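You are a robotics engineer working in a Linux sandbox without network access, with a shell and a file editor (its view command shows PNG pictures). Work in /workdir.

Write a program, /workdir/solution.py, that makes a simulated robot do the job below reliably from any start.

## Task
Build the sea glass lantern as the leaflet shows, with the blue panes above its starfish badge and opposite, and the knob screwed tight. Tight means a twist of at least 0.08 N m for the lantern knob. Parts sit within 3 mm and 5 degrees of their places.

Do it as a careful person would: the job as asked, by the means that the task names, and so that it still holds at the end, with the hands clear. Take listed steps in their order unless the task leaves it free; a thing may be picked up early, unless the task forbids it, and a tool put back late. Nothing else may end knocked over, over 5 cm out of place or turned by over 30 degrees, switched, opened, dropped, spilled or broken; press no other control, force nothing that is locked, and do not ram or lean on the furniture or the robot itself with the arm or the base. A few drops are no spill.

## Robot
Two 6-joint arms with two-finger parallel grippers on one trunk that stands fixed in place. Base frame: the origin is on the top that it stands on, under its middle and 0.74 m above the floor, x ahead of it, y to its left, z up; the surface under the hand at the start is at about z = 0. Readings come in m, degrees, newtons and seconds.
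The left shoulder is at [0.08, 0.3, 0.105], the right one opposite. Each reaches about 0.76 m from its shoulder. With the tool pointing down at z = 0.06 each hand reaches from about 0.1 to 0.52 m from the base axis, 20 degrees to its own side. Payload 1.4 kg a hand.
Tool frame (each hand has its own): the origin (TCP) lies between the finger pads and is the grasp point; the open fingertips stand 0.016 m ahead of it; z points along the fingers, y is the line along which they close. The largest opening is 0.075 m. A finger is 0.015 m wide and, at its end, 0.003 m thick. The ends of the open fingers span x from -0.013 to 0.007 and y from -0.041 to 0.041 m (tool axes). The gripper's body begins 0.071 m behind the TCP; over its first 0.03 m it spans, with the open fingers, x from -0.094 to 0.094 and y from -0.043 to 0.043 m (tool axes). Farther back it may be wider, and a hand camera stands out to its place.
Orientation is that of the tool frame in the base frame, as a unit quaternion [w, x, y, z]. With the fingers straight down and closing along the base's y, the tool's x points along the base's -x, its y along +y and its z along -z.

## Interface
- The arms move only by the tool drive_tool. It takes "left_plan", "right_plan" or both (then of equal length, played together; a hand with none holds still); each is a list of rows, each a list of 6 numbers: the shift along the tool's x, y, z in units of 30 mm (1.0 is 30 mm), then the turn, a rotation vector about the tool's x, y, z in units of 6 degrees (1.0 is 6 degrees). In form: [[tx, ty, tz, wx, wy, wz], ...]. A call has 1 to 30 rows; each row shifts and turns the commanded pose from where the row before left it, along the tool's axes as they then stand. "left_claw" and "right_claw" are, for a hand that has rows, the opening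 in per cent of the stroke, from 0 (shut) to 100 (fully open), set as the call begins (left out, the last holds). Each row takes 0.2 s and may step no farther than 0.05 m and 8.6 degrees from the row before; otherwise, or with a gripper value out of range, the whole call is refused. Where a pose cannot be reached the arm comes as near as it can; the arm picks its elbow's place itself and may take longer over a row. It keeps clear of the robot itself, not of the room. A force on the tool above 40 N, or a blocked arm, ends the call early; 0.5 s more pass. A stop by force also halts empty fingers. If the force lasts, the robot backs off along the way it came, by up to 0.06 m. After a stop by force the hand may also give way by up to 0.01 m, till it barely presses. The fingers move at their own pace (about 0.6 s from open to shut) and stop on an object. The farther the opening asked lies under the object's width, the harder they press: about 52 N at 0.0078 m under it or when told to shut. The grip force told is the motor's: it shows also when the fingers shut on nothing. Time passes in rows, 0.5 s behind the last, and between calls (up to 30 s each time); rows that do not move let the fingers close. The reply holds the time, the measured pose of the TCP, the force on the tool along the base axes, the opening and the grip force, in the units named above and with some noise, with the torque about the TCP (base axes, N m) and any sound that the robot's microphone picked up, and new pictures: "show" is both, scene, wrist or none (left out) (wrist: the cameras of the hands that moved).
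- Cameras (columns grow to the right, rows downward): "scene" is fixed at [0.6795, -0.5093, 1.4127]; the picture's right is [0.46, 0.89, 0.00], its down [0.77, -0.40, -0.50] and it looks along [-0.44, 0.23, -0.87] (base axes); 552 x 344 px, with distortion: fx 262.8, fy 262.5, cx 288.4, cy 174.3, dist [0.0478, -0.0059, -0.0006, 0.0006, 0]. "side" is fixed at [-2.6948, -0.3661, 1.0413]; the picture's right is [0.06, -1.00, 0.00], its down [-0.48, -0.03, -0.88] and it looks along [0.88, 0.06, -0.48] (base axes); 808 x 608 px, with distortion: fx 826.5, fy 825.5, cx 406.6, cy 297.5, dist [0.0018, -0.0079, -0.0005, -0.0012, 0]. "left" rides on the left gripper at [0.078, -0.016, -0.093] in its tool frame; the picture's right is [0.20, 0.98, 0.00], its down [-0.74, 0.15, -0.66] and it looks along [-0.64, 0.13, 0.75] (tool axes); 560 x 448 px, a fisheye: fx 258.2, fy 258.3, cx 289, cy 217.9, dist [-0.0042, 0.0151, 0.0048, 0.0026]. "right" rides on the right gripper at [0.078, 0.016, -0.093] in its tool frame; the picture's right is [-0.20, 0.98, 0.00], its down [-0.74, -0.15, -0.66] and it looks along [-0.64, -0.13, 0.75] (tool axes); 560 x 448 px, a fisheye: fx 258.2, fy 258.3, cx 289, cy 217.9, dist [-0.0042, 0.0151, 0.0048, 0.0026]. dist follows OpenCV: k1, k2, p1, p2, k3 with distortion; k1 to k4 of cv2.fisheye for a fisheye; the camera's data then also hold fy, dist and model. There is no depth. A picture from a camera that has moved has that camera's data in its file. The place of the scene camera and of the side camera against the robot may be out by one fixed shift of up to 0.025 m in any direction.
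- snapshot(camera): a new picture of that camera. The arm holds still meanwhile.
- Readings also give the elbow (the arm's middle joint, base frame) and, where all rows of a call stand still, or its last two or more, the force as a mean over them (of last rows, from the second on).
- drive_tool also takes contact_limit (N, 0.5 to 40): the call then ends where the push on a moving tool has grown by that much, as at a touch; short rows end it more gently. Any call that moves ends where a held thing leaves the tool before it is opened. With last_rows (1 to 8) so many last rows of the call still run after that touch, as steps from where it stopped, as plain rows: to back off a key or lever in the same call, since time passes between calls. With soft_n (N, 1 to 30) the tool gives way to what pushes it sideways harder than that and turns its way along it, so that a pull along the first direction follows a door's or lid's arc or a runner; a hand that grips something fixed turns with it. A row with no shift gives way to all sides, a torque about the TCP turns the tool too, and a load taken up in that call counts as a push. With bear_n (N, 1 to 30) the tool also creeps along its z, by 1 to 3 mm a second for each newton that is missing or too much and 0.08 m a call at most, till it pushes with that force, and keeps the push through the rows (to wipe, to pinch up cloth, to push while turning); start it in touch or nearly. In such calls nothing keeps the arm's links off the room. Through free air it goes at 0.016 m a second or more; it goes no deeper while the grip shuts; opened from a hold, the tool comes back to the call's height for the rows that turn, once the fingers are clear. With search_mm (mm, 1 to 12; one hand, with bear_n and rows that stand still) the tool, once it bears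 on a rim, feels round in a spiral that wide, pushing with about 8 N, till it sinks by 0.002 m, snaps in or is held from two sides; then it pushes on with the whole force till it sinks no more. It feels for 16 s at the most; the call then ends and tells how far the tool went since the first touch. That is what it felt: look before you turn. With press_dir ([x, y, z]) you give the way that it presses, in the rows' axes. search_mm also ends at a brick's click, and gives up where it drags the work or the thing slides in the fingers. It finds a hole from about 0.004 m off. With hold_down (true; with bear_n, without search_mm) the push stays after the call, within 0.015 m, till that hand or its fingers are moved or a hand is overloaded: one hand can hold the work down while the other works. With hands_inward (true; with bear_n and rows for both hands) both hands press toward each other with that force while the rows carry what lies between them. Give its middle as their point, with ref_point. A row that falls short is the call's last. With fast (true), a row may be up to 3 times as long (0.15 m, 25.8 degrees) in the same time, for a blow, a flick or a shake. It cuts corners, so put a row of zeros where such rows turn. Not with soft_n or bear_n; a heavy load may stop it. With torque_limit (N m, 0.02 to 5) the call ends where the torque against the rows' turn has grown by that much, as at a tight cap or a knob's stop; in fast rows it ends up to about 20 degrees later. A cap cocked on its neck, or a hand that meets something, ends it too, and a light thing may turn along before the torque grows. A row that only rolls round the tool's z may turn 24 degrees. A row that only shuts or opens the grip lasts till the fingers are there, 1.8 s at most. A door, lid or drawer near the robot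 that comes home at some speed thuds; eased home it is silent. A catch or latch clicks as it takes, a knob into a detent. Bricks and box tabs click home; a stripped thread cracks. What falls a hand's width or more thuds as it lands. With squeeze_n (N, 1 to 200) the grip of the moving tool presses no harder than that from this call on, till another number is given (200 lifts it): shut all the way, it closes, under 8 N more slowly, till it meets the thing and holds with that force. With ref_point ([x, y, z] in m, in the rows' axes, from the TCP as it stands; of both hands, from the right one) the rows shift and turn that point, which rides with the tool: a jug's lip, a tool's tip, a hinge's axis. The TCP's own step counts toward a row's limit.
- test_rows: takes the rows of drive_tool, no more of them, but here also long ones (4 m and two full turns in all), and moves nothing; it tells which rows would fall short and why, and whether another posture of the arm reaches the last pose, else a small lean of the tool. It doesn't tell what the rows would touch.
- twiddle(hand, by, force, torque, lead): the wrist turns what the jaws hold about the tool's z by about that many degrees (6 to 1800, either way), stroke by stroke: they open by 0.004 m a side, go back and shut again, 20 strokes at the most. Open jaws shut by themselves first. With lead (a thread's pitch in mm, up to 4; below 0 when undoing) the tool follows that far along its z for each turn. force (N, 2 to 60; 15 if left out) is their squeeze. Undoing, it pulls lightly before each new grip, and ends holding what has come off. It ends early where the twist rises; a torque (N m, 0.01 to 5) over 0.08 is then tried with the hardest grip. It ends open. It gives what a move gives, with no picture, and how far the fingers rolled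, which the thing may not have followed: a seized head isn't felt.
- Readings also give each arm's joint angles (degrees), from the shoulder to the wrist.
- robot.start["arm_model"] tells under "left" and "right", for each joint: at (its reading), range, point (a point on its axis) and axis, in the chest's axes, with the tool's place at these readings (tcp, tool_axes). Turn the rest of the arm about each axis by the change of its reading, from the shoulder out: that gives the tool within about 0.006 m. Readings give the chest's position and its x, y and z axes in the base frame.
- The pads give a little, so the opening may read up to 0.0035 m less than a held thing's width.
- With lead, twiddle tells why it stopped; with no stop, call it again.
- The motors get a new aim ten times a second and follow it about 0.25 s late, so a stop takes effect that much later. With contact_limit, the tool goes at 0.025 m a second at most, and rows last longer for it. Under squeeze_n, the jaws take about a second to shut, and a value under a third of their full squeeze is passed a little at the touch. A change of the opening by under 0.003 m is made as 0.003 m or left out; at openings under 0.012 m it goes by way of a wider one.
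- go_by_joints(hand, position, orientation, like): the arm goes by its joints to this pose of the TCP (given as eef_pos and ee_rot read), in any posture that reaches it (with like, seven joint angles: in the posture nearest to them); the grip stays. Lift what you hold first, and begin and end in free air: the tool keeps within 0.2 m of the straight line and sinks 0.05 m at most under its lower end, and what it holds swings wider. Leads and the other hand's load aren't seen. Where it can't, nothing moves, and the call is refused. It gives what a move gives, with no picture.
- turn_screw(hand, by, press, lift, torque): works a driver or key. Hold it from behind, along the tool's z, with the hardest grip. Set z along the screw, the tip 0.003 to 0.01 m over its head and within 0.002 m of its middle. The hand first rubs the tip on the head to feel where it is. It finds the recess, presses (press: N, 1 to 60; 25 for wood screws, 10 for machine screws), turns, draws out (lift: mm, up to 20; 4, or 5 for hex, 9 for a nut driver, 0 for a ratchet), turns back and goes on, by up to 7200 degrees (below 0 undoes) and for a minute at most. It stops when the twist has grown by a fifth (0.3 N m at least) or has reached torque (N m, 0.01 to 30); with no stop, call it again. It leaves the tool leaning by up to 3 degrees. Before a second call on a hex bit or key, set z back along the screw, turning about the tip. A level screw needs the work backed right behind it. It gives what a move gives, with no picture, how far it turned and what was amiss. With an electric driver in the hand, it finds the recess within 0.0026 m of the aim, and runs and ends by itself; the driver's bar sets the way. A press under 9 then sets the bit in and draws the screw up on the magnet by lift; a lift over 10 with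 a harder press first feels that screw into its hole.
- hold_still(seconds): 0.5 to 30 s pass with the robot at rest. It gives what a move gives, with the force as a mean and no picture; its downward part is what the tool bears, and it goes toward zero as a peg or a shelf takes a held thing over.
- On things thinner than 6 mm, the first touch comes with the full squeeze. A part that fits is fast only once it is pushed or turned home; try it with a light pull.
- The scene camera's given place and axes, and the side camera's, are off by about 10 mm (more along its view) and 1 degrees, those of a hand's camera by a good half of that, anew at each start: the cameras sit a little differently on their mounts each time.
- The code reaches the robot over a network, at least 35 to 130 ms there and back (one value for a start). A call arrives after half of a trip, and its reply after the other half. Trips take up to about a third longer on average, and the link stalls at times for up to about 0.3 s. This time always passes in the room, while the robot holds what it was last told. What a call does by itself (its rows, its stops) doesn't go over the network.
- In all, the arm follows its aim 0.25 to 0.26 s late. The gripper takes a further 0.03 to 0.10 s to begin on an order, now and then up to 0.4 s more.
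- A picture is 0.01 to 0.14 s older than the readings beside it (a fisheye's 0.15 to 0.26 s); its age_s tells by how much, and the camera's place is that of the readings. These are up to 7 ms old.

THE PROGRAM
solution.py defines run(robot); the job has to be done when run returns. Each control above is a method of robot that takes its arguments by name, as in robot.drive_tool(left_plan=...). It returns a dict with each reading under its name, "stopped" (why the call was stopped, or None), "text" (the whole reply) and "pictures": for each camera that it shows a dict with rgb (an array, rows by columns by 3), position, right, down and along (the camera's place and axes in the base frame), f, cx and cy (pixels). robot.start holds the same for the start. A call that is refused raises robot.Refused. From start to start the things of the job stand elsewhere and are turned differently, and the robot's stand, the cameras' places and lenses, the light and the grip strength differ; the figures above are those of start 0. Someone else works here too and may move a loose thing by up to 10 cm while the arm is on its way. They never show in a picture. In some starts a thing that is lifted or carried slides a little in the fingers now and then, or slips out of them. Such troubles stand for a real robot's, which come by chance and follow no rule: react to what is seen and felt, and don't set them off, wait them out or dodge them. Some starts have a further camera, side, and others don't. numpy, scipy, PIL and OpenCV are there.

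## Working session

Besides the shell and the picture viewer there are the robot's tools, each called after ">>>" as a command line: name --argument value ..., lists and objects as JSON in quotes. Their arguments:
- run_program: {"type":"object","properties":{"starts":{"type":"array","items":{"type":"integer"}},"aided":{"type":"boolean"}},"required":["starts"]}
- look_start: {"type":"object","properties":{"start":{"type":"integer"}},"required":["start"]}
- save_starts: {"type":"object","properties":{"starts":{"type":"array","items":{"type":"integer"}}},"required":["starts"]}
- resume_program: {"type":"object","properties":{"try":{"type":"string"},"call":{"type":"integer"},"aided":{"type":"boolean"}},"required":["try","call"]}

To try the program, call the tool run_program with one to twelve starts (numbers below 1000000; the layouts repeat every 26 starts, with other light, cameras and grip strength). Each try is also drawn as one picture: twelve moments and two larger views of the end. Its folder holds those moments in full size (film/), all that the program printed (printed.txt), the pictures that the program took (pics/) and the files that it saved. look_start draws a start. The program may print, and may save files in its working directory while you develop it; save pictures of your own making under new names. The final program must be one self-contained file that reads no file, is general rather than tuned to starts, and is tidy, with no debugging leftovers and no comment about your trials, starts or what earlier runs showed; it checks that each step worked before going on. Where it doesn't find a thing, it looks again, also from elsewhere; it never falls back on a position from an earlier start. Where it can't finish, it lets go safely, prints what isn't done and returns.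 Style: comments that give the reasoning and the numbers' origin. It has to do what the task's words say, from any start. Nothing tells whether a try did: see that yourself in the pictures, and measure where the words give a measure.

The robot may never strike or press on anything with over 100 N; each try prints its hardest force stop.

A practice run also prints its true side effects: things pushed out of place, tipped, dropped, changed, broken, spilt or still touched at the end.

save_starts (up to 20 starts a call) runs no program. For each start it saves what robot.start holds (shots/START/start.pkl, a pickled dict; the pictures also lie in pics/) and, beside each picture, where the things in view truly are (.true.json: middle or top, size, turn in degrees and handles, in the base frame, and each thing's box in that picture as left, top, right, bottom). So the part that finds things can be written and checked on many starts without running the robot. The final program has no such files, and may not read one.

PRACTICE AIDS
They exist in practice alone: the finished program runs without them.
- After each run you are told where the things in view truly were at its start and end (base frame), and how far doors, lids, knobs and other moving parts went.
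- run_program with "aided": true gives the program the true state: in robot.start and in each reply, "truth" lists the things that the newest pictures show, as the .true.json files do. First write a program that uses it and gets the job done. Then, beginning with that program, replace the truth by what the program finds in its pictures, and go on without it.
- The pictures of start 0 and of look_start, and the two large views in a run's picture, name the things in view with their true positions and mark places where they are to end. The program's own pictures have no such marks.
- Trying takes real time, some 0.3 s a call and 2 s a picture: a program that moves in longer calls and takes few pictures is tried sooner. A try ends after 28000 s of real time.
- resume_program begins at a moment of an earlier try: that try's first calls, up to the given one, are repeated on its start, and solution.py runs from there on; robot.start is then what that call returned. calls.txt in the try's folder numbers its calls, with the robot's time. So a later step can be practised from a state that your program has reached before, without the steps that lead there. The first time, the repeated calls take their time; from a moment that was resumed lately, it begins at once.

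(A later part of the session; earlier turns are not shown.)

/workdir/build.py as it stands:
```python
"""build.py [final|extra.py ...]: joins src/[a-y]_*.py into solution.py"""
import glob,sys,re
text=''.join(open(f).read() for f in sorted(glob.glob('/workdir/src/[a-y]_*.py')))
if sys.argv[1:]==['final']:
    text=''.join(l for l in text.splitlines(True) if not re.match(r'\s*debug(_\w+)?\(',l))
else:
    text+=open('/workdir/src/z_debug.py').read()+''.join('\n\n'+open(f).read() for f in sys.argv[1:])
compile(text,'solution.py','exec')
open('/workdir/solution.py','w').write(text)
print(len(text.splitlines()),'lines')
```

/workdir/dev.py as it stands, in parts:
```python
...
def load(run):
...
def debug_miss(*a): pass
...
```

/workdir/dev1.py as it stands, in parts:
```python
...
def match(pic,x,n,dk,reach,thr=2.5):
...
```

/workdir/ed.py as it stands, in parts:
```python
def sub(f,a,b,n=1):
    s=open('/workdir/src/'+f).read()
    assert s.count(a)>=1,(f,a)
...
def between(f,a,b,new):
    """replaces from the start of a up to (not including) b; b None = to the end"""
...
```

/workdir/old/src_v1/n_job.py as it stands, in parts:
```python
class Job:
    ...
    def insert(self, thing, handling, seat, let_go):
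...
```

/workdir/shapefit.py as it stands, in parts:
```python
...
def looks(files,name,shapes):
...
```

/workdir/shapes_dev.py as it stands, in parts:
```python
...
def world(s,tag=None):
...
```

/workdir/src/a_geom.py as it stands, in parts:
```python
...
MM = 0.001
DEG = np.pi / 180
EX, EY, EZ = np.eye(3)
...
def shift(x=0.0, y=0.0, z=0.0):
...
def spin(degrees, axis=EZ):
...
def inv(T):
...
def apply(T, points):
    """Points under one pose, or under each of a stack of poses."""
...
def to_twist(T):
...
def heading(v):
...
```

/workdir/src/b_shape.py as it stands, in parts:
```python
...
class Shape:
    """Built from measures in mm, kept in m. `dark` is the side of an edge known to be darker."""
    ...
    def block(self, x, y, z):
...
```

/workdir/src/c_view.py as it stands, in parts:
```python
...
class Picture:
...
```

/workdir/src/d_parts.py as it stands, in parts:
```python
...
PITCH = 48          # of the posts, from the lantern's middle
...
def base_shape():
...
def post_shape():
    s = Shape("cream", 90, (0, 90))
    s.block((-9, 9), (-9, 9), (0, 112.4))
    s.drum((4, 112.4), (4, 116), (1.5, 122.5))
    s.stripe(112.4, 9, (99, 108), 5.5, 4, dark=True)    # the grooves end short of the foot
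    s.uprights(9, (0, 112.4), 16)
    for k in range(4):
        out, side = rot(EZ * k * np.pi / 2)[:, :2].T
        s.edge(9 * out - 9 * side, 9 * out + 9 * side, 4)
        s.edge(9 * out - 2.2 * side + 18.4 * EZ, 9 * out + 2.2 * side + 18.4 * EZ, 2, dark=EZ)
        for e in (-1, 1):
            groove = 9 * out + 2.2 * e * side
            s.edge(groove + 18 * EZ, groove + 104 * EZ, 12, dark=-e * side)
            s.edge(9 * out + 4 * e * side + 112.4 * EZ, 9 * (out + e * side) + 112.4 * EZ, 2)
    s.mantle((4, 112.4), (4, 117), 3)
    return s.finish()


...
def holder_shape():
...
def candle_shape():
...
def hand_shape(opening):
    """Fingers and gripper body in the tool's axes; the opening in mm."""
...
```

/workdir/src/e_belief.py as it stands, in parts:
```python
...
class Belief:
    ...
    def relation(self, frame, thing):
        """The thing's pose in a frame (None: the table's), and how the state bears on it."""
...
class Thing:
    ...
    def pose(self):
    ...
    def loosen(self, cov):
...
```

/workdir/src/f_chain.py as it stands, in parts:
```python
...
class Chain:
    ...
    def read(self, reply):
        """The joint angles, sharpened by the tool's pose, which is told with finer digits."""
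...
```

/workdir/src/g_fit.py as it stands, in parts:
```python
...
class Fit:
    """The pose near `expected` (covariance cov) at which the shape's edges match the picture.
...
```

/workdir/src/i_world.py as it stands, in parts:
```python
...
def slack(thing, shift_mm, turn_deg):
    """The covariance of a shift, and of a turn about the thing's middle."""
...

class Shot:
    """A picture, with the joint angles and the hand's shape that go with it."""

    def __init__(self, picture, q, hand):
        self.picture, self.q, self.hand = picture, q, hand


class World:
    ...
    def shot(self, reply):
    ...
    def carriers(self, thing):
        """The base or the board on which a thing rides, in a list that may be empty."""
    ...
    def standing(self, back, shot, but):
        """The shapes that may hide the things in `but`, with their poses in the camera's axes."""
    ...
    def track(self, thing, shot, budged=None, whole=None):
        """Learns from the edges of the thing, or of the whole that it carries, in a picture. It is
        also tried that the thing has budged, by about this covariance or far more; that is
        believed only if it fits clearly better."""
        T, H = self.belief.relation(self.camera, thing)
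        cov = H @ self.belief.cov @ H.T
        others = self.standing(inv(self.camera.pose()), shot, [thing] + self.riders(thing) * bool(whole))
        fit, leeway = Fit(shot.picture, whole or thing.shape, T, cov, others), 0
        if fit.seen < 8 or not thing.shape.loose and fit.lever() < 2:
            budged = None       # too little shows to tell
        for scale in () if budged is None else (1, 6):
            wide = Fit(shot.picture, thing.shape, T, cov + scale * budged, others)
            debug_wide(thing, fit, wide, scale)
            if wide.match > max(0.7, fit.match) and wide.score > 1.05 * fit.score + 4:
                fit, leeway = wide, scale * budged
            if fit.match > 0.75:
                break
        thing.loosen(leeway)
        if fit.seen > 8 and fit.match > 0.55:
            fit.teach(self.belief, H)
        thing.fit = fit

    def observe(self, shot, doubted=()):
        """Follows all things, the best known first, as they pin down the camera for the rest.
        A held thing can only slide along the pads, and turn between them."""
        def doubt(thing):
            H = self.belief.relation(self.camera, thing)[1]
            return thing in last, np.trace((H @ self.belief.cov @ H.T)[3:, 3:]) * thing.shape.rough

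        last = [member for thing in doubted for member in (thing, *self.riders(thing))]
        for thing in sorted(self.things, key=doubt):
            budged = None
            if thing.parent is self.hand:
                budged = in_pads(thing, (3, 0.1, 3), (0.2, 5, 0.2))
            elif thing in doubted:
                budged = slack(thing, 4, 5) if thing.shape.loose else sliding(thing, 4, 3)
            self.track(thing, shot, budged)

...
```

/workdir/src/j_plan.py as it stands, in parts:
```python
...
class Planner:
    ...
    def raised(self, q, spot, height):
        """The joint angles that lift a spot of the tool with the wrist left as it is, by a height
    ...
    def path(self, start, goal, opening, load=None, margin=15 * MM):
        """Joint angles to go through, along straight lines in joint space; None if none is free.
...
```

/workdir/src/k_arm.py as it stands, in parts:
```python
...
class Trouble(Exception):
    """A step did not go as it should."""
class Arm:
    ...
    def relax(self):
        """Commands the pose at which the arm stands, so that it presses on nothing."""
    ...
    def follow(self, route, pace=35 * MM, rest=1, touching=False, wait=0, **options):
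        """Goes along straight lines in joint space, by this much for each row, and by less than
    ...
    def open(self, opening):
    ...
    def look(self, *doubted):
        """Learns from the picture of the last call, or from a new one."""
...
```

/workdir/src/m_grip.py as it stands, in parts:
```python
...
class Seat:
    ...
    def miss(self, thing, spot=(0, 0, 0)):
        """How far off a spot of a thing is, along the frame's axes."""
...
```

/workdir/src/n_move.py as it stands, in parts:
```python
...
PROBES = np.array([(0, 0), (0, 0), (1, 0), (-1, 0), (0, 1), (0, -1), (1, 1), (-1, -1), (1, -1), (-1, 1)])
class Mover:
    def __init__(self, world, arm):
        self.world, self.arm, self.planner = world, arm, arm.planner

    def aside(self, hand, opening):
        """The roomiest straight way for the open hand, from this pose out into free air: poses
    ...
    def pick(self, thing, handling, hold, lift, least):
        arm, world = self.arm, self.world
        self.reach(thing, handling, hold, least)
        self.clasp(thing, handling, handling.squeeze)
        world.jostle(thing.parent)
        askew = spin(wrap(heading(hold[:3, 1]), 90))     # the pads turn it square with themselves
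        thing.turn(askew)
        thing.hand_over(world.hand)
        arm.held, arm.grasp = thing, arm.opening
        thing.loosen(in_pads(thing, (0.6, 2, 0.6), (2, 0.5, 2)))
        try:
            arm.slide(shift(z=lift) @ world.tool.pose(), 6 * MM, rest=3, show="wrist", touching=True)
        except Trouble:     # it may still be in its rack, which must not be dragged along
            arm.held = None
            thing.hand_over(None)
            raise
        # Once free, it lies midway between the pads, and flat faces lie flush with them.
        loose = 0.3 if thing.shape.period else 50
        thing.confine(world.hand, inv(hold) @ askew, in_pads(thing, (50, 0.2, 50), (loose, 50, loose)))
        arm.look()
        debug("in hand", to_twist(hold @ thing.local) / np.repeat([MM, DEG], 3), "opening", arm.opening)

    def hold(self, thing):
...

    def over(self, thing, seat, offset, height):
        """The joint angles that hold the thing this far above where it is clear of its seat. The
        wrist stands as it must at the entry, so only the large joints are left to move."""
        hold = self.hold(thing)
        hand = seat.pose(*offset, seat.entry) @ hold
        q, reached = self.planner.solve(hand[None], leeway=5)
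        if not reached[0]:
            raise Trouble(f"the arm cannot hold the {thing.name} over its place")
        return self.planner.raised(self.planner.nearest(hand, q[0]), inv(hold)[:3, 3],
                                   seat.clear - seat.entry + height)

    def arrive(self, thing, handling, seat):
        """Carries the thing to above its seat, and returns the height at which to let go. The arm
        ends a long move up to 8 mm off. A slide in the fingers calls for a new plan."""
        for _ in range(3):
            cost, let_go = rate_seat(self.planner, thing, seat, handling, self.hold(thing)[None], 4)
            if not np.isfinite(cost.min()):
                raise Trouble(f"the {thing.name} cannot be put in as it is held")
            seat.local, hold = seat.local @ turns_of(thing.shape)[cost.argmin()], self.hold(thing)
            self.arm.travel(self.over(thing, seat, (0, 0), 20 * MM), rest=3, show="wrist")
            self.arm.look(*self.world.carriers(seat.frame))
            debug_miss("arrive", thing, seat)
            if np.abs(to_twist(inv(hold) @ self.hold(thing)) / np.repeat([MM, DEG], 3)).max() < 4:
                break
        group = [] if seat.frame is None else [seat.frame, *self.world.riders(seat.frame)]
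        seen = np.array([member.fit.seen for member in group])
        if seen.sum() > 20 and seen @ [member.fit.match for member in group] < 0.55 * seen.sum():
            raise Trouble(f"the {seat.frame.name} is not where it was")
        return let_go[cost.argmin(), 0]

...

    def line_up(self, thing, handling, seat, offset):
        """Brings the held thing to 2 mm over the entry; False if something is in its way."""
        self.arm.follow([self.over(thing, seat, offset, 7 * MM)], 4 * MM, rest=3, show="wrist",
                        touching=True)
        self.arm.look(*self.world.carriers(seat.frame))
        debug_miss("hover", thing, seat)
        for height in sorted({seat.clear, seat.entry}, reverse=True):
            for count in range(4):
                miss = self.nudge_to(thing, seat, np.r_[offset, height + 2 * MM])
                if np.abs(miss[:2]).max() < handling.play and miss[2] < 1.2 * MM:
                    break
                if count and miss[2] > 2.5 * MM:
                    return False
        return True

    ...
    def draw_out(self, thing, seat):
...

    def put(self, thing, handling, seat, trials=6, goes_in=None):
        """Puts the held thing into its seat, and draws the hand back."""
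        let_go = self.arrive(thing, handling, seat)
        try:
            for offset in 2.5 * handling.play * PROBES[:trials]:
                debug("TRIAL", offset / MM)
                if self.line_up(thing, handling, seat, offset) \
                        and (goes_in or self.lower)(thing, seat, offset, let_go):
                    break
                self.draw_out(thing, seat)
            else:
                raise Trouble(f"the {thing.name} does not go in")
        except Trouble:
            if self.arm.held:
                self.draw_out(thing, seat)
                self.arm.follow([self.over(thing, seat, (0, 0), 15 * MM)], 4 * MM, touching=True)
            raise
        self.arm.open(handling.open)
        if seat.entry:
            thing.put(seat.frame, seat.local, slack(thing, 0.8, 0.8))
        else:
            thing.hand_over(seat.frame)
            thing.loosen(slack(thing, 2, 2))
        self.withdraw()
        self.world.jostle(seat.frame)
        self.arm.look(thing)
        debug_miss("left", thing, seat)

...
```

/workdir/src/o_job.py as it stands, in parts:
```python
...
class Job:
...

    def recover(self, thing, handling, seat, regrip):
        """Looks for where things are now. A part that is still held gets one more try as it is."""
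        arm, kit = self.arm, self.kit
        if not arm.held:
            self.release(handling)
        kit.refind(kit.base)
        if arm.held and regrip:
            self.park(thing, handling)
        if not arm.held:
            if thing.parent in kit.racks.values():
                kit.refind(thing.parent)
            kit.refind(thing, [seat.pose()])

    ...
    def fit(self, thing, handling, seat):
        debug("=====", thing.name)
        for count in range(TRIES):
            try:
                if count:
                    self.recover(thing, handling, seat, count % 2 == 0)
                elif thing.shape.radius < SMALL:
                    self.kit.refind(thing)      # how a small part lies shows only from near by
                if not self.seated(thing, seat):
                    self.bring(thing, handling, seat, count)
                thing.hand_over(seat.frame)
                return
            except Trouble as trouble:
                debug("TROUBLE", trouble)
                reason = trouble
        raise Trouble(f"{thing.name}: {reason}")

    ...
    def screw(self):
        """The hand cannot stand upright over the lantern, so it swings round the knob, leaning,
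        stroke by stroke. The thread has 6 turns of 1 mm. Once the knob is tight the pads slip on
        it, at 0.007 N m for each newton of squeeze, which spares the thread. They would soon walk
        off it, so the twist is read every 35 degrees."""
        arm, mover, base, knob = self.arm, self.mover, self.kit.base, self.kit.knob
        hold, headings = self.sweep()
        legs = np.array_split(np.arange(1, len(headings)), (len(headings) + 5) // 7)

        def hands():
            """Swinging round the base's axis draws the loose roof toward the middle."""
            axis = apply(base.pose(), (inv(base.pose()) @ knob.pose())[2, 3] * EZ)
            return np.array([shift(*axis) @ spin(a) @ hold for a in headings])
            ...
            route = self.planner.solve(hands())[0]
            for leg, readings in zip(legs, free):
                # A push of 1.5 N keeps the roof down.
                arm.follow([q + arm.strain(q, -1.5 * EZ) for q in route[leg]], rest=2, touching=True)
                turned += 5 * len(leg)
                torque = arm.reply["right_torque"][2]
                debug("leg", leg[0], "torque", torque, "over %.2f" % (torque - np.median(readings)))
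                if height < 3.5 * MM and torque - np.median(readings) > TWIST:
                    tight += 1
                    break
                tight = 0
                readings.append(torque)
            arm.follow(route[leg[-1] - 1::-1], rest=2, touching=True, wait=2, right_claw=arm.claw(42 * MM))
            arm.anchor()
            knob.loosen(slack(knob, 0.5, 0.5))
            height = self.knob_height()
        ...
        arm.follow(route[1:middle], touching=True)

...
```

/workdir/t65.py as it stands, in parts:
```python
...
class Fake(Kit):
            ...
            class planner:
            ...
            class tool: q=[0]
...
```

```bash
cd /workdir; cat dev.py | head -30; grep -n "glossy" src/*.py; cat ed.py; grep -n "class Shape" -A26 src/b_shape.py; grep -n "ST left\|TROUBLE\|=====\|inspected" runs/031_start185/log.txt | sed -n 1,24p | cut -c1-120
```

```text
import pickle,glob,os,json,sys,time
for f in sorted(glob.glob('/workdir/src/[a-y]_*.py')): exec(compile(open(f).read(),f,'exec'))
from mont import mont
np.set_printoptions(precision=3,suppress=True,linewidth=190)
def load(run):
    log=pickle.load(open(f'{run}/log.pkl','rb'))
    files={c:sorted(glob.glob(f'{run}/pics/*_{c}.png'))[1:] for c in('left','right')}
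    out=[];k={'left':0,'right':0}
    for l in log:
        for c,p in l['pics'].items():
            if c in k:
                f=files[c][k[c]];k[c]+=1
                out.append(dict(file=f,hand=c,meta={**p,'rgb':cv2.imread(f)[...,::-1]},l=l))
    return out
def start(s): return pickle.load(open(f'/workdir/shots/{s}/start.pkl','rb'))
def truth(s):
    th={}
    for k in (s%26,s%26+26):
      for f in glob.glob(f'/workdir/shots/{k}/pics/*.true.json'):
        for t in json.load(open(f))['things']: th[(t['name'],tuple(t['centre']))]=t
    th=list(th.values());names={t['name'] for t in th};dy=-0.07*(s%26 in(4,22))
    def add(n,c,y=-45): 
        if n not in names: th.append(dict(name=n,centre=c,yaw=y,tilt=0))
    add('lantern base',[0.398,-0.175+dy,0.019]);add('brass candle holder',[0.209,-0.063+dy,0.019])
    for n,k,x in(('lantern post board','lantern post',.096),('lantern pane board','mosaic pane',-.0745)):
        P=[t for t in th if t['name'].endswith(k)];c=np.mean([t['centre'] for t in P],0);y=P[0]['yaw']
        add(n,list(c-x*np.array([np.cos(y*DEG),np.sin(y*DEG),0])),y)
    return th
def draw(pic,outs,scale=2):
    im=cv2.resize(pic.rgb[...,::-1].astype('u1'),None,fx=scale,fy=scale,interpolation=cv2.INTER_CUBIC)
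src/b_shape.py:24:        self.glossy = False
src/b_shape.py:159:        if self.glossy:     # a face seen at under 12 degrees mirrors what is around it
src/d_parts.py:73:    s.glossy = True
def sub(f,a,b,n=1):
    s=open('/workdir/src/'+f).read()
    assert s.count(a)>=1,(f,a)
    assert n!=1 or s.count(a)==1,(f,a,s.count(a))
    open('/workdir/src/'+f,'w').write(s.replace(a,b))
def between(f,a,b,new):
    """replaces from the start of a up to (not including) b; b None = to the end"""
    s=open('/workdir/src/'+f).read()
    assert s.count(a)==1,(f,a,s.count(a))
    i=s.index(a);j=len(s) if b is None else s.index(b,i+1)
    open('/workdir/src/'+f,'w').write(s[:i]+new+s[j:])
10:class Shape:
11-    """Built from measures in mm, kept in m. `dark` is the side of an edge known to be darker."""
12-
13-    def __init__(self, paint="pale", period=90, tilts=(0,), rough=1):
14-        self.paint = paint              # the colour of the solids added next
15-        self.period = period            # the turn about z after which it looks the same; 0: round
16-        self.tilts = tilts              # the turns about x at which it can rest on a table
17-        self.rough = rough              # how much less exact than usual its measures are
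18-        self.solids = []                # (convex hull, colour)
19-        self.mantles = []               # round walls, whose outline depends on the view
20-        self.points, self.tangents, self.dark = (np.zeros((0, 3)) for _ in range(3))
21-        self.line = np.zeros(0, int)    # which edge each point belongs to
22-        self.lines = 0
23-        self.blunt = []                 # the edges that show only where they bound the shape
24-        self.glossy = False
25-        self.stripes = None             # see `stripe`
26-
27-    def solid(self, corners):
28-        self.solids.append((ConvexHull(np.array(corners, float) * MM), self.paint))
29-
30-    def block(self, x, y, z):
31-        self.solid([(a, b, c) for a in x for b in y for c in z])
32-
33-    def drum(self, *rims):
34-        """A convex round solid through rims given as (radius, z)."""
35-        a = np.arange(16) * np.pi / 8
36-        self.solid([(r * np.cos(t), r * np.sin(t), z) for r, z in rims for t in a])
70:===== candle holder
113:TROUBLE the candle holder slipped out of the fingers
174:TROUBLE the candle holder is not where it was
242:ST left [-4.6 -7.2 15.1] [-16.5   0.6   6. ] sd [2.2 1.9 1. ]
300:ST left [-0.7 -1.2  1. ] [-2.2  1.8  0. ] sd [0.6 0.3 0.7]
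303:===== candle
432:TROUBLE the candle does not go in
439:TROUBLE the candle cannot be put in as it is held
462:ST left [-0.  -0.7 -2.5] [ 0.5 -1.   1.3] sd [0.8 1.5 1.8]
521:ST left [-0.2  0.5 -0.6] [-0.1 -0.4 -0. ] sd [0.6 0.5 0.6]
525:===== post
546:TROUBLE the post slipped out of the fingers
600:TROUBLE the hand finds no way to take the post to its place
650:TROUBLE the hand finds no way to take the post to its place
718:TROUBLE no place to lay the post down
725:TROUBLE no place to lay the post down
824:ST left [-1.   3.7  4.2] [2.3 0.  0.6] sd [0.6 0.6 1.6]
831:ST inspected [-2.5 -0.4  1.8] [ 0.5  0.1 -0.5] sd [1.  0.6 1.2]
832:TROUBLE it does not sit in its place
1013:TROUBLE the post does not go in
```

```bash
cd /workdir; cat > t82.py <<'E'
exec(open('dev.py').read().split('def load')[0])
def debug(*a):pass
def debug_misses(*a):pass
import re
SH={'base':base_shape(),'post':post_shape(),'candle':candle_shape(),'candle holder':holder_shape()}
class T_: shape=SH['post']
def run(pic,T,others,budged):
    cov=slack(T_,0.8,0.8)
    fit=Fit(pic,T_.shape,T,cov,others)
    for scale in (1,6):
        wide=Fit(pic,T_.shape,T,cov+scale*budged,others)
        if wide.match>max(0.7,fit.match) and wide.score>1.05*fit.score+4: fit=wide
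        if fit.match>0.75:break
    return fit
for r in sorted(glob.glob('runs/056*')):
    L=open(r+'/log.txt').read().split('\n');name='';looks=[]
    for l in L:
        if l.startswith('====='):name=l[6:]
        m=re.match(r'   L(\d+)',l)
        if m:looks.append(int(m[1]))
        if l.startswith('ST inspected') and name=='post':
            prev=pickle.load(open(r+'/L%03d.pkl'%looks[-4],'rb'))
            for n in looks[-2:]:
                d=pickle.load(open(r+'/L%03d.pkl'%n,'rb'));pic=Picture(d['data']);back=inv(d['camera'])
                B=dict(d['things'])['base']
                ks=[k for k,(nm,T) in enumerate(d['things']) if nm=='post']
                hand=prev['camera']@inv(prev['mount'])
                k=min(ks,key=lambda k:np.linalg.norm(d['things'][k][1][:2,3]-hand[:2,3]))
                loc=inv(B)@d['things'][k][1]
                seat=shift(*(np.sign(loc[:2,3])*PITCH*MM),14.6*MM)@spin(90*round(heading(loc[:3,0])/90))
                others=[(SH[nm],back@T) for j,(nm,T) in enumerate(d['things']) if nm in SH and j!=k]+[(hand_shape(round(d['opening']/MM,1)),inv(d['mount']))]
                out=r[-4:]+' L%d'%n
                for dz in (0,-5,-10):
                    T=back@B@shift(z=dz*MM)@seat
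                    for b in (slack(T_,4,5),slack(T_,np.array([0.5,0.5,4]),1)):
                        f=run(pic,T,others,b)
                        e=(apply(inv(T)@f.pose,T_.shape.middle)-T_.shape.middle)/MM
                        out+=' %.2f %.1f %4.1f'%(f.match,np.hypot(*e[:2]),e[2])+(';' if b[0,0]>1e-5 else ' |')
                print(out)
E
python t82.py
```

```text
1147 L43 0.93 0.6  0.2; 0.93 0.6  0.2 | 0.95 1.6  6.1; 0.92 0.6  5.2 | 0.77 0.1  0.1; 0.77 0.1  0.1 |
1147 L44 0.90 0.8 -0.1; 0.90 0.8 -0.1 | 0.86 0.5  4.7; 0.91 0.6  4.7 | 0.93 0.1  6.3; 0.76 0.2 -0.2 |
1147 L52 0.89 0.5  0.2; 0.89 0.5  0.2 | 0.90 0.7  5.1; 0.90 0.5  5.0 | 0.76 1.5  0.8; 0.73 0.4  0.2 |
1147 L53 0.86 0.8 -0.0; 0.86 0.8 -0.0 | 0.83 1.1  0.8; 0.84 0.6  4.5 | 0.83 2.3 -5.0; 0.72 1.0 -1.0 |
1147 L61 0.91 0.5  0.1; 0.91 0.5  0.1 | 0.92 0.6  5.1; 0.94 0.4  4.9 | 0.93 0.2  9.0; 0.78 1.0  1.1 |
1147 L62 0.90 3.9  3.3; 0.84 0.7  0.2 | 0.84 2.0  6.3; 0.77 0.5  0.7 | 0.85 1.4  3.6; 0.80 0.2 10.5 |
1147 L76 0.91 0.5  0.1; 0.91 0.5  0.1 | 0.91 0.7  5.2; 0.90 0.5  4.9 | 0.89 0.6  9.0; 0.91 0.8 10.5 |
1147 L77 0.88 0.5  0.3; 0.88 0.5  0.3 | 0.81 0.4  2.3; 0.85 0.1  5.8 | 0.82 0.2  6.5; 0.82 0.0 10.9 |
1147 L85 0.89 0.1  0.4; 0.89 0.1  0.4 | 0.90 0.2  5.8; 0.93 0.2  5.7 | 0.73 0.6  1.0; 0.73 0.6  1.0 |
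1147 L86 0.86 0.2  0.4; 0.86 0.2  0.4 | 0.86 0.9  6.0; 0.86 0.4  5.6 | 0.86 0.6 10.7; 0.88 0.6 10.8 |
1162 L32 0.81 0.7  0.2; 0.81 0.7  0.2 | 0.76 0.8  1.6; 0.79 0.3  5.6 | 0.81 0.7  6.1; 0.81 0.5 10.9 |
1162 L33 0.88 0.9  0.5; 0.88 0.9  0.5 | 0.90 3.0  7.2; 0.87 0.6  5.7 | 0.79 0.4 -0.3; 0.79 0.4 -0.3 |
1162 L43 0.96 0.9  0.2; 0.96 0.9  0.2 | 0.96 2.1  6.0; 0.93 0.2  5.2 | 0.96 1.6 10.5; 0.76 0.4 -0.4 |
1162 L44 0.87 0.9  0.1; 0.87 0.9  0.1 | 0.90 2.8  6.5; 0.88 0.8  1.1 | 0.81 1.0  1.3; 0.81 1.0  1.3 |
1162 L56 0.94 0.1  0.2; 0.94 0.1  0.2 | 0.96 2.3  5.8; 0.94 0.1  5.2 | 0.96 1.8 10.3; 0.83 0.2 -0.4 |
1162 L57 0.92 0.9  0.0; 0.92 0.9  0.0 | 0.92 2.7  6.4; 0.84 0.9  1.0 | 0.82 0.8  0.9; 0.82 0.8  0.9 |
1162 L71 0.91 0.8  0.1; 0.91 0.8  0.1 | 0.91 1.4  5.6; 0.92 0.7  5.1 | 0.74 0.3  0.6; 0.93 1.0 10.4 |
1162 L72 0.88 0.6  0.4; 0.88 0.6  0.4 | 0.90 2.4  6.4; 0.80 0.2  4.9 | 0.90 3.0 12.0; 0.71 0.5 -0.4 |
1162 L80 0.94 0.5  0.4; 0.94 0.5  0.4 | 0.95 1.7  7.2; 0.94 0.6  5.5 | 0.96 0.7 10.7; 0.79 1.4  1.4 |
1162 L81 0.95 0.8  0.2; 0.95 0.8  0.2 | 0.88 0.8  1.7; 0.96 0.8  5.2 | 0.94 1.3  5.8; 0.83 0.3 -0.3 |
1162 L89 0.84 0.3  0.4; 0.84 0.3  0.4 | 0.84 0.6  5.6; 0.85 0.4  5.6 | 0.68 0.9 -0.5; 0.68 0.9 -0.5 |
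1162 L90 0.89 0.7  0.5; 0.89 0.7  0.5 | 0.89 2.1  6.7; 0.84 0.3  6.2 | 0.92 2.0 11.4; 0.83 0.6 11.6 |
1167 L42 0.93 0.5 -0.1; 0.93 0.5 -0.1 | 0.91 1.4  5.6; 0.90 0.6  4.9 | 0.79 0.6  0.7; 0.79 0.6  0.7 |
1167 L43 0.85 0.7  0.0; 0.85 0.7  0.0 | 0.79 0.5  1.4; 0.86 0.6  4.7 | 0.83 6.7  8.1; 0.82 0.1 10.5 |
1167 L51 0.95 1.0  0.3; 0.95 1.0  0.3 | 0.95 1.8  6.3; 0.96 1.0  5.6 | 0.94 2.0 11.8; 0.73 0.9  1.2 |
1167 L52 0.90 0.8  0.3; 0.90 0.8  0.3 | 0.91 1.9  6.0; 0.80 0.7  1.6 | 0.78 0.1  0.8; 0.78 0.1  0.8 |
1167 L60 0.94 0.5  0.4; 0.94 0.5  0.4 | 0.95 1.4  7.1; 0.94 0.6  5.8 | 0.81 1.3  1.2; 0.81 1.3  1.2 |
1167 L61 0.89 0.8  0.2; 0.89 0.8  0.2 | 0.89 1.8  5.9; 0.86 0.2  5.3 | 0.84 3.4  6.1; 0.85 0.3 10.6 |
1167 L69 0.88 0.2  0.3; 0.88 0.2  0.3 | 0.89 0.3  5.2; 0.90 0.3  5.2 | 0.90 0.2  9.5; 0.93 0.3  9.6 |
1167 L70 0.89 0.1  0.9; 0.89 0.1  0.9 | 0.89 1.2  7.2; 0.90 0.4  6.4 | 0.81 0.3  6.6; 0.75 0.5  5.2 |
```

```bash
cd /workdir; sed -n '/^class Fit/,/def lever/p' src/g_fit.py | head -75; python - <<'E'
s=open('t82.py').read()
a=s.index("                others=[(SH"); b=s.index("                print(out)")
s=s[:a]+'''                out=r[-4:]+' L%d'%n
                for dz in (0,-5,-10,-15):
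                    others=[(SH[nm],back@shift(z=dz*MM*(nm=='base'))@T) for j,(nm,T) in enumerate(d['things']) if nm in SH and j!=k]+[(hand_shape(round(d['opening']/MM,1)),inv(d['mount']))]
                    T=back@B@shift(z=dz*MM)@seat
                    fits=[Fit(pic,T_.shape,T@shift(z=h*MM),slack(T_,np.array([0.8,0.8,1.5 if h else 0.8]),0.8),others) for h in (0,5,10,15)]
                    out+=' '+' '.join('%3.0f'%f.score for f in fits)
                    f=max(fits,key=lambda f:f.score)
                    e=(apply(inv(T)@f.pose,T_.shape.middle)-T_.shape.middle)/MM
                    out+=' > %4.1f%s|'%(e[2],'*' if f.score>1.05*fits[0].score+4 else ' ')
'''+s[b:]
open('t83.py','w').write(s)
E
python t83.py
```

```text
class Fit:
    """The pose near `expected` (covariance cov) at which the shape's edges match the picture.
    match: the share of edge points found, 0.8 or more at the right pose and about 0.4 by chance,
    so the limits set on it lie between; score: the evidence for this pose."""

    def __init__(self, picture, shape, expected, cov, others):
        values, vectors = np.linalg.eigh(cov)
        root = vectors * np.sqrt(np.maximum(values, 0))
        random = np.random.default_rng(0)
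        self.shape, self.pose = shape, expected
        self.match = self.score = self.seen = 0.0
        u, share, last = np.zeros(6), 1.0, False
        while True:
            outline = Outline(picture, shape, self.pose, others)
            if len(outline.pixels) < 6:
                return
            A = outline.slope @ root
            doubt = share * np.percentile(np.linalg.norm(A, axis=1), 80)        # pixels
            peaks, strength = picture.peaks(outline.pixels, outline.normals, outline.dark,
                                            int(np.clip(3 * doubt + 2, 4, 30)))
            starts = u + share * 1.3 * random.normal(size=(int(min(100 * doubt, 700)) + 1, 6))
            starts[0] = u
            rounds = [(doubt / 2, 40), (doubt / 3, 30), (doubt / 5, 15), (doubt / 8, 8),
                      (doubt / 16, 3), (doubt / 16, 1)]
            u, score, w, aim, found = align(A, peaks + (A @ u).astype(np.float32)[:, None], strength,
                                            outline.weight, outline.blur, starts, rounds)
            self.pose = expected @ from_twist(root @ u)
            if last:
                break
            last = doubt < 4
            share *= 0 if last else 0.3
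        self.outline, self.step, self.score = outline, root @ u, score
        debug_misses(self, np.where(found > 0.02, aim - A @ u, np.nan))
        self.seen = outline.weight.sum()
        self.match = np.minimum(found * 3, 1) @ outline.weight / self.seen
        self.info = (outline.slope.T * w) @ outline.slope
        self.pull = (w * aim) @ outline.slope

    def lever(self):
1147 L43 109 105  77  69 >  0.2 |  92 109 105  76 >  5.3*|  86  96 109  87 > 10.3*|  92  86  95 108 > 15.3*|
1147 L44  77  67  57  53 > -0.1 |  65  76  67  57 >  4.9*|  61  71  76  67 >  9.9*|  56  61  71  76 > 14.9*|
1147 L52 102  97  64  65 >  0.2 |  88 103  97  64 >  5.2*|  80  89 103  96 > 10.2*|  80  79  89 103 > 15.2*|
1147 L53  98  93  89  84 > -0.0 |  94  95  93  89 >  2.4 |  83  95  94  93 >  6.4*|  70  83  94  94 > 11.4*|
1147 L61 105 102  85  85 >  0.1 |  95 104 101  85 >  5.3*|  84  99 104 101 > 10.3*|  78  85  98 104 > 15.3*|
1147 L62  72  68  58  57 >  0.2 |  68  72  68  57 >  5.3 |  62  66  72  68 > 10.3*|  54  61  65  71 > 15.3*|
1147 L76 105 102  91  89 >  0.1 |  98 105 102  92 >  5.3 |  84 101 105 100 > 10.3*|  85  87 100 104 > 15.3*|
1147 L77  74  68  51  51 >  0.3 |  79  74  67  51 >  1.0 |  71  76  74  67 >  6.3 |  67  63  76  73 > 11.3*|
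1147 L85 105 107  81  81 >  2.3 |  90 104 106  80 >  7.3*|  79  98 104 105 > 12.3*|  71  80  97 103 > 15.7*|
1147 L86  98  94  82  77 >  0.4 |  73  98  94  82 >  5.6*|  70  78  98  94 > 10.6*|  60  69  77  98 > 15.6*|
1162 L32  91  84  70  64 >  0.2 |  84  90  84  71 >  5.3 |  73  86  90  84 > 10.3*|  80  82  85  89 > 15.3*|
1162 L33 105 101  86  86 >  0.5 |  85 105 101  86 >  5.6*|  89  96 105 100 > 10.6*|  70  91  95 102 > 15.6*|
1162 L43 110  85  78  70 >  0.2 |  96 110  85  77 >  5.2*|  82  97 110  85 > 10.2*|  89  84  96 110 > 15.2*|
1162 L44 100  85  84  82 >  0.1 |  98  99  85  83 >  5.2 |  84  99  99  85 > 10.2*|  79  86  98  99 > 15.2*|
1162 L56 111  90  69  71 >  0.2 |  97 111  89  69 >  5.3*|  90  98 111  89 > 10.3*|  89  90  98 111 > 15.3*|
1162 L57 104  96  86  85 >  0.0 |  97 103  96  86 >  5.1 |  86  98 103  96 > 10.1*|  81  88  97 103 > 15.1*|
1162 L71 106  91  80  76 >  0.1 |  84 105  90  80 >  5.2*|  79  84 105  90 > 10.2*|  74  79  83 104 > 15.2*|
1162 L72  99  96  73  70 >  0.4 |  84  99  95  74 >  5.5*|  74  86  99  95 > 10.5*|  73  78  85  98 > 15.5*|
1162 L80 110 109  87  85 >  0.4 | 101 110 108  86 >  5.8*|  88 104 110 108 > 10.8*|  87  90 104 110 > 15.7*|
1162 L81 112  97  91  92 >  0.2 | 100 111  98  90 >  5.3*|  82 102 111  97 > 10.3*|  86  88 102 111 > 15.3*|
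1162 L89  99  99  85  82 >  0.4 |  86 100  99  85 >  5.7*|  78  96 100  99 > 10.7*|  70  81  95  99 > 15.7*|
1162 L90  98  94  84  80 >  0.5 |  84  97  93  83 >  5.7*|  69  84  97  92 > 10.7*|  67  67  83  97 > 15.7*|
1167 L42 108  90  88  83 > -0.1 |  95 107  89  89 >  5.0*|  85  95 107  89 > 10.0*|  76  85  95 107 > 14.9*|
1167 L43  94  90  71  67 >  0.0 |  88  94  89  71 >  5.0 |  80  89  94  89 > 10.0*|  80  80  89  94 > 15.0*|
1167 L51 107 108  81  82 >  2.0 |  98 106 107  80 >  7.0 |  82 102 106 106 > 10.6*|  66  83 101 106 > 15.6*|
1167 L52 101  98  71  72 >  0.3 |  84 100  97  71 >  5.3*|  80  86 100  97 > 10.3*|  70  80  86 100 > 15.3*|
1167 L60 110 107  87  89 >  0.4 |  99 110 107  86 >  5.8*|  89 103 110 107 > 10.8*|  88  90 103 111 > 15.9*|
1167 L61 100  97  75  80 >  0.2 |  92 100  96  76 >  5.3 |  80  92 100  96 > 10.3*|  81  81  92  99 > 15.3*|
1167 L69 102  99  84  82 >  0.3 |  91 101  98  84 >  5.4*|  77  96 101  99 > 10.4*|  73  78  96 100 > 15.4*|
1167 L70  99  98  86  82 >  0.9 |  80 100  98  86 >  6.2*|  73  80  99  98 > 11.2*|  69  75  79 100 > 16.2*|
```

```bash
cd /workdir; cat > t84.py <<'E'
import glob,re,numpy as np
v=[]
for f in sorted(glob.glob('runs/0[2-5]*/log.txt')):
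    if int(f[5:8])<28: continue
    s=re.findall(r'^stroke \d+ torque (\S+) height (\S+)',open(f).read(),re.M)
    if len(s)>5 and 'DONE' in open(f).read(): v.append([float(x[0]) for x in s[-2:]])
v=np.array(v);print(len(v));print(np.sort(v[:,0]));print(np.sort(v[:,1]))
E
python t84.py; grep -B14 -A3 "torque 0.75" runs/056_start1162/log.txt | cut -c1-170 | head -40
```

```text
45
[0.18 0.19 0.2  0.2  0.2  0.21 0.21 0.21 0.21 0.21 0.21 0.22 0.22 0.22
 0.22 0.22 0.23 0.23 0.23 0.23 0.25 0.25 0.27 0.28 0.29 0.3  0.3  0.31
 0.31 0.32 0.37 0.38 0.38 0.39 0.4  0.46 0.46 0.47 0.55 0.56 0.63 0.64
 0.65 0.69 0.72]
[0.23 0.27 0.29 0.3  0.3  0.31 0.31 0.31 0.32 0.32 0.34 0.34 0.34 0.34
 0.34 0.35 0.35 0.36 0.36 0.37 0.37 0.37 0.38 0.39 0.41 0.41 0.42 0.46
 0.48 0.56 0.56 0.57 0.58 0.59 0.59 0.61 0.63 0.64 0.66 0.66 0.67 0.74
 0.75 0.75 0.84]
grip miss [ 0.17 -0.8   0.1 ]
  #520 t1201 rows 6 right_c=0 squeeze=30 F [3. 1. 1.] w 27.1/27 dq [-0.   0.1  0.2 -0.1  0.3  0.1] 
  #521 t1203 rows 9  F [1. 0. 1.] w 27.1/26 dq [-0.1  0.1  0.   0.6 -0.9 -0.5] 
leg 1 torque 0.05 over 0.00
  #522 t1206 rows 9  F [-3. -2. -0.] w 27.1/26 dq [-0.  -0.  -0.  -0.6 -1.3 -1.8] 
leg 8 torque 0.38 over 0.32
  #523 t1210 rows 18 right_c=56.0 F [-4. -1. -3.] w 41.9/0 dq [ 0.  -0.3  0.3 -0.5  0.7  0.3] 
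  #524 t1211 rows 0 sync=1 F [-5.  0. -4.] w 41.9/0 dq [ 0.2 -0.2  0.1 -0.4  0.8  0.3] 
  #525 t1212 rows 2  F [-4. -1. -3.] w 41.9/0 dq [ 0.1 -0.2  0.1 -0.4  0.8  0.3] 
   L179  leafl 0.78 roof 0.84 board 0.84 board 1.00 post 1.00 knob 0.95
stroke 2170 torque 0.38 height 1.9 match 0.95 roof [ 0.06 -0.05]
grip miss [-0.15 -0.02  0.41]
  #526 t1214 rows 6 right_c=0 squeeze=30 F [-3. -0. -0.] w 26.7/29 dq [ 0.1 -0.  -0.1 -0.1  0.6  0.2] 
  #527 t1217 rows 9  F [ 3. -1.  5.] w 27.1/30 dq [ 0.  -0.  -0.1  0.3 -1.4 -4.4] 
leg 1 torque 0.75 over 0.70
  #528 t1220 rows 11 right_c=56.0 F [-4. -0. -3.] w 41.9/0 dq [ 0.  -0.2  0.2 -0.5  0.6  0.7] 
  #529 t1221 rows 0 sync=1 F [-5. -0. -3.] w 41.9/0 dq [ 0.1  0.1 -0.2 -0.2  0.6  0.4] 
  #530 t1222 rows 2  F [-4. -0. -3.] w 41.9/0 dq [ 0.1  0.1 -0.2 -0.1  0.6  0.4] 
   L180  leafl 0.78 roof 0.84 board 0.85 board 1.00 post 1.00 knob 0.93
stroke 2205 torque 0.75 height 1.8 match 0.93 roof [-0.06 -0.15]
  #531 t1225 rows 11  F [3. 2. 3.] w 41.9/0 dq [ 0.1 -0.1  0.3  0.3 -0.3 -0.5] 
  #532 t1226 rows 2 right_c=71.3 F [2. 1. 1.] w 54.1/0 dq [ 0.  -0.1  0.2  0.3 -0.3 -0.3] 
  #533 t1228 rows 7  F [ 0.  0. -2.] w 54.1/0 dq [ 0.1  0.2  0.1 -0.5 -0.2 -0. ] 
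```

```bash
cd /workdir; grep -il crack runs/*/log.txt | head; cat > solution.py <<'E'
import numpy as np
def show(tag, s):
    print(tag, s.get("stopped"), " | ".join(l for l in s.get("text", "").split("\n") if not l.startswith(("left_", "chest", "right_elbow", "right_eef", "right_ee", "right joints", "right_ft", "right_mean", "right_gripper"))))
def run(robot):
    s = robot.start
    show("start", s)
    s = robot.go_by_joints(hand="right", position=s["right_eef_pos"], orientation=s["right_ee_rot"], like=s["right_joint angles"])
    show("relax", s)
    w = [0.5 * 5 / 6, 0, 0.866 * 5 / 6]
    s = robot.drive_tool(right_plan=[[0] * 6] * 2 + [[0, 0, 0, -w[0], 0, -w[2]]] * 8 + [[0] * 6] * 2, right_claw=56)
    show("back", s)
E
```

```text
(no output)
```

>>> resume_program --try "047_start1162" --call 449

```text
start 1162: the program ran to its end; ended at 1068 s after 2 calls; force stops 0; side effects: none; picture: runs/057_start1162/film.png
truly, at the start (base frame, m): lantern post middle [0.587, -0.454, 0.069], turned -45.0 degrees; lantern post middle [0.626, -0.414, 0.069], turned -45.0 degrees; lantern post middle [0.666, -0.375, 0.069], turned -45.0 degrees; lantern post middle [0.706, -0.335, 0.069], turned -45.0 degrees; blue mosaic pane middle [0.253, 0.117, 0.055], turned -45.0 degrees; green mosaic pane middle [0.134, -0.001, 0.055], turned -45.0 degrees; green mosaic pane middle [0.214, 0.078, 0.055], turned -45.0 degrees; blue mosaic pane middle [0.174, 0.038, 0.055], turned -45.0 degrees; brass candle holder middle [0.175, -0.097, 0.019], turned 68.0 degrees; battery candle middle [0.26, -0.115, 0.037], turned -45.0 degrees; lantern top frame middle [0.319, -0.004, 0.013], turned -45.0 degrees; lantern roof middle [0.576, -0.265, 0.039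], turned -45.0 degrees; lantern knob middle [0.431, -0.334, 0.024], turned -22.0 degrees; lantern base middle [0.398, -0.175, 0.019], turned -45.0 degrees; lantern post board middle [0.578, -0.327, 0.012], turned -45.0 degrees; lantern pane board middle [0.246, 0.006, 0.011], turned -45.0 degrees
truly, at the end (base frame, m): lantern post middle [0.33, -0.175, 0.075], turned 45.0 degrees; lantern post middle [0.398, -0.243, 0.075], turned 45.0 degrees; lantern post middle [0.398, -0.107, 0.075], turned 45.0 degrees; lantern post middle [0.466, -0.175, 0.075], turned 45.0 degrees; blue mosaic pane middle [0.364, -0.208, 0.079], turned 134.0 degrees; green mosaic pane middle [0.432, -0.209, 0.079], turned -136.0 degrees; green mosaic pane middle [0.365, -0.14, 0.079], turned -136.0 degrees; blue mosaic pane middle [0.432, -0.141, 0.079], turned 134.0 degrees; lantern top frame middle [0.398, -0.175, 0.132], turned -46.0 degrees; lantern roof middle [0.398, -0.175, 0.159], turned -47.0 degrees; lantern knob middle [0.398, -0.175, 0.197], turned -8.0 degrees; lantern base middle [0.398, -0.175, 0.019], turned -45.0 degrees; lantern leaflet middle [0.619, -0.005, 0.133], turned -46.0 degrees; lantern pane board middle [0.246, 0.006, 0.011], turned -45.0 degrees; lantern post board middle [0.579, -0.327, 0.012], turned -45.0 degrees
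start None time: 1063.6 | right_torque: [0.16, 0.03, 0.55] | right_grip_width: 0.0271 | right_joint angles: [22.7, 4.4, 0.0, 83.5, 63.5, 98.3, 12.2]
relax None time: 1064.4 | right_torque: [0.11, 0.04, 0.12] | right_grip_width: 0.0271 | right_joint angles: [22.7, 4.4, 0.0, 83.5, 63.5, 98.3, 12.0]
back None time: 1067.6 | right_torque: [-0.02, -0.04, -0.02] | right_grip_width: 0.0419 | right_joint angles: [17.2, 6.0, 0.0, 81.3, 66.3, 76.9, -27.5]
```

```bash
cd /workdir; cat > /tmp/e.py <<'E'
import sys; sys.path.insert(0,'/workdir')
from ed import *
# 1. the knob
sub('o_job.py','''                    tight += 1
                    break
''','''                    tight += 1
                    arm.relax()     # so the wound-up wrist does not spring as the fingers open
                    break
''')
sub('o_job.py','''        stroke by stroke. The thread has 6 turns of 1 mm. Once the knob is tight the pads slip on
        it, at 0.007 N m for each newton of squeeze, which spares the thread. They would soon walk
        off it, so the twist is read every 35 degrees."""''','''        stroke by stroke. The thread has 6 turns of 1 mm. Once the knob is tight the pads slip on
        it, at 0.2 to 0.8 N m with a squeeze of 30 N, which spares the thread. They would soon walk
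        off it, so the twist is read every 35 degrees."""''')
# 2. posts in their sockets
sub('b_shape.py','''        self.glossy = False
''','''        self.glossy = False
        self.pegged = False             # whether it stands in a close socket in whatever carries it
''')
sub('d_parts.py','''    s = Shape("cream", 90, (0, 90))
    s.block((-9, 9), (-9, 9), (0, 112.4))
''','''    s = Shape("cream", 90, (0, 90))
    s.pegged = True
    s.block((-9, 9), (-9, 9), (0, 112.4))
''')
sub('i_world.py','''    def observe(self, shot, doubted=()):
''','''    def gauge(self, thing, shot):
        """In its socket a post can only stand at another height, up to the socket's depth. Its
        grooves would fool a wide fit, so heights are tried one by one."""
        T, H = self.belief.relation(self.camera, thing)
        step, others = slack(thing, 1.2 * EZ, 0), self.standing(inv(self.camera.pose()), shot, [thing])
        scores = {height: Fit(shot.picture, thing.shape, T @ shift(z=height * MM),
                              H @ self.belief.cov @ H.T + step, others).score for height in range(-10, 16, 5)}
        height = max(scores, key=scores.get)
        debug("gauge", np.round(list(scores.values())))
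        if better(scores[height], scores[0]):
            thing.local = thing.local @ shift(z=height * MM)
            thing.loosen(step)

    def observe(self, shot, doubted=()):
''')
sub('i_world.py','''            elif thing in doubted:
''','''            elif thing in doubted and thing.parent and thing.shape.pegged:
                self.gauge(thing, shot)
            elif thing in doubted:
''')
sub('i_world.py','''wide.match > max(0.7, fit.match) and wide.score > 1.05 * fit.score + 4:''','''wide.match > max(0.7, fit.match) and better(wide.score, fit.score):''')
sub('i_world.py','''class Shot:
''','''def better(score, other):
    """Whether one fit beats another by more than the grain of a picture accounts for."""
    return score > 1.05 * other + 4


class Shot:
''')
# 3. slides in the fingers
sub('n_move.py','''        self.world, self.arm, self.planner = world, arm, arm.planner
''','''        self.world, self.arm, self.planner = world, arm, arm.planner
        self.taken = None       # the hold on the part last picked up
''')
sub('n_move.py','''        arm.look()
        debug("in hand"''','''        arm.look()
        self.taken = self.hold(thing)
        debug("in hand"''')
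sub('n_move.py','''    def over(self, thing, seat, offset, height):
''','''    def slid(self, thing, hold):
        """Whether the held thing is off an earlier hold by more than 4 mm or 4 degrees."""
        return np.abs(to_twist(inv(hold) @ self.hold(thing)) / np.repeat([MM, DEG], 3)).max() > 4

    def over(self, thing, seat, offset, height):
''')
sub('n_move.py','''            if np.abs(to_twist(inv(hold) @ self.hold(thing)) / np.repeat([MM, DEG], 3)).max() < 4:
''','''            if not self.slid(thing, hold):
''')
sub('n_move.py','''    def line_up(self, thing, handling, seat, offset):
        """Brings the held thing to 2 mm over the entry; False if something is in its way."""
        self.arm.follow([self.over(thing, seat, offset, 7 * MM)], 4 * MM, rest=3, show="wrist",
                        touching=True)
        self.arm.look(*self.world.carriers(seat.frame))
        debug_miss("hover", thing, seat)
''','''    def hover(self, thing, seat, offset):
        self.arm.follow([self.over(thing, seat, offset, 7 * MM)], 4 * MM, rest=3, show="wrist",
                        touching=True)
        self.arm.look(*self.world.carriers(seat.frame))
        debug_miss("hover", thing, seat)

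    def line_up(self, thing, handling, seat, offset):
        """Brings the hovering thing to 2 mm over the entry; False if something is in its way."""
''')
between('n_move.py','''        let_go = self.arrive(thing, handling, seat)
        try:''','''        self.arm.open(handling.open)
        if seat.entry:''','''        let_go, hold = self.arrive(thing, handling, seat), self.hold(thing)
        try:
            for offset in 2.5 * handling.play * PROBES[:trials]:
                debug("TRIAL", offset / MM)
                self.hover(thing, seat, offset)
                if self.slid(thing, hold):      # a part that has met a rim turns in the pads
                    let_go, hold = self.arrive(thing, handling, seat), self.hold(thing)
                    self.hover(thing, seat, offset)
                if self.line_up(thing, handling, seat, offset) \\
                        and (goes_in or self.lower)(thing, seat, offset, let_go):
                    break
                self.draw_out(thing, seat)
            else:
                raise Trouble(f"the {thing.name} does not go in")
        except Trouble:
            self.back_off(thing, seat)
            raise
''')
sub('n_move.py','''    def put(self, thing, handling, seat, trials=6, goes_in=None):
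''','''    def back_off(self, thing, seat):
        """Takes a thing that is still held well clear of its seat, at last with the wrist as it is."""
        if self.arm.held:
            with suppress(Trouble):
                self.draw_out(thing, seat)
        if self.arm.held:
            rise = max(seat.clear + 15 * MM - seat.miss(thing)[2], 0)
            self.arm.follow([self.planner.raised(self.world.tool.q, inv(self.hold(thing))[:3, 3], rise)],
                            4 * MM, touching=True)

    def put(self, thing, handling, seat, trials=6, goes_in=None):
''')
sub('o_job.py','''    def recover(self, thing, handling, seat, regrip):
        """Looks for where things are now. A part that is still held gets one more try as it is."""
''','''    def recover(self, thing, handling, seat, count):
        """Looks for where things are now. A part that is still held is by turns tried as it is and
        gripped anew; the latter first if it has slid in the fingers."""
''')
sub('o_job.py','''        if arm.held and regrip:
''','''        if arm.held and count % 2 == self.mover.slid(thing, self.mover.taken):
''')
sub('o_job.py','''self.recover(thing, handling, seat, count % 2 == 0)''','''self.recover(thing, handling, seat, count)''')
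E
python /tmp/e.py && python build.py final && python lint.py; grep -n "def spread" -A5 src/*.py; grep -n "class Thing" -A75 src/e_belief.py | grep -n "def \|local" | head -30
```

```text
2708 lines
unused attrs []
unused defs []
unused top []
undefined []
long []
src/e_belief.py:7:def spread(shift_mm, turn_deg):
src/e_belief.py-8-    """The covariance of a twist, from standard deviations (one, or one for each axis)."""
src/e_belief.py-9-    sigma = np.r_[np.full(3, MM) * shift_mm, np.full(3, DEG) * turn_deg]
src/e_belief.py-10-    return np.diag(sigma ** 2)
src/e_belief.py-11-
src/e_belief.py-12-
4:44-    def __init__(self, belief, name, shape, parent=None, local=np.eye(4), cov=np.zeros((6, 6))):
6:46-        self.parent, self.local = parent, local
9:49-    def nudge(self, step):
10:50-        self.local = self.local @ from_twist(step)
12:52-    def pose(self):
13:53-        return self.local if self.parent is None else self.parent.pose() @ self.local
15:55-    def gain(self):
19:59-            H = adjoint(inv(self.local)) @ self.parent.gain()
23:63-    def put(self, parent, local, cov):
25:65-        self.parent, self.local = parent, local
29:69-    def loosen(self, cov):
32:72-    def turn(self, T):
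34:74-        self.local, A, P = self.local @ T, adjoint(inv(T)), self.belief.cov
38:78-    def hand_over(self, parent):
40:80-        self.local, H = self.belief.relation(parent, self)
46:86-    def confine(self, frame, local, cov):
47:87-        """Learns that the thing lies at `local` in a frame, within cov."""
50:90-        self.belief.learn(H, info, info @ to_twist(inv(T) @ local))
```

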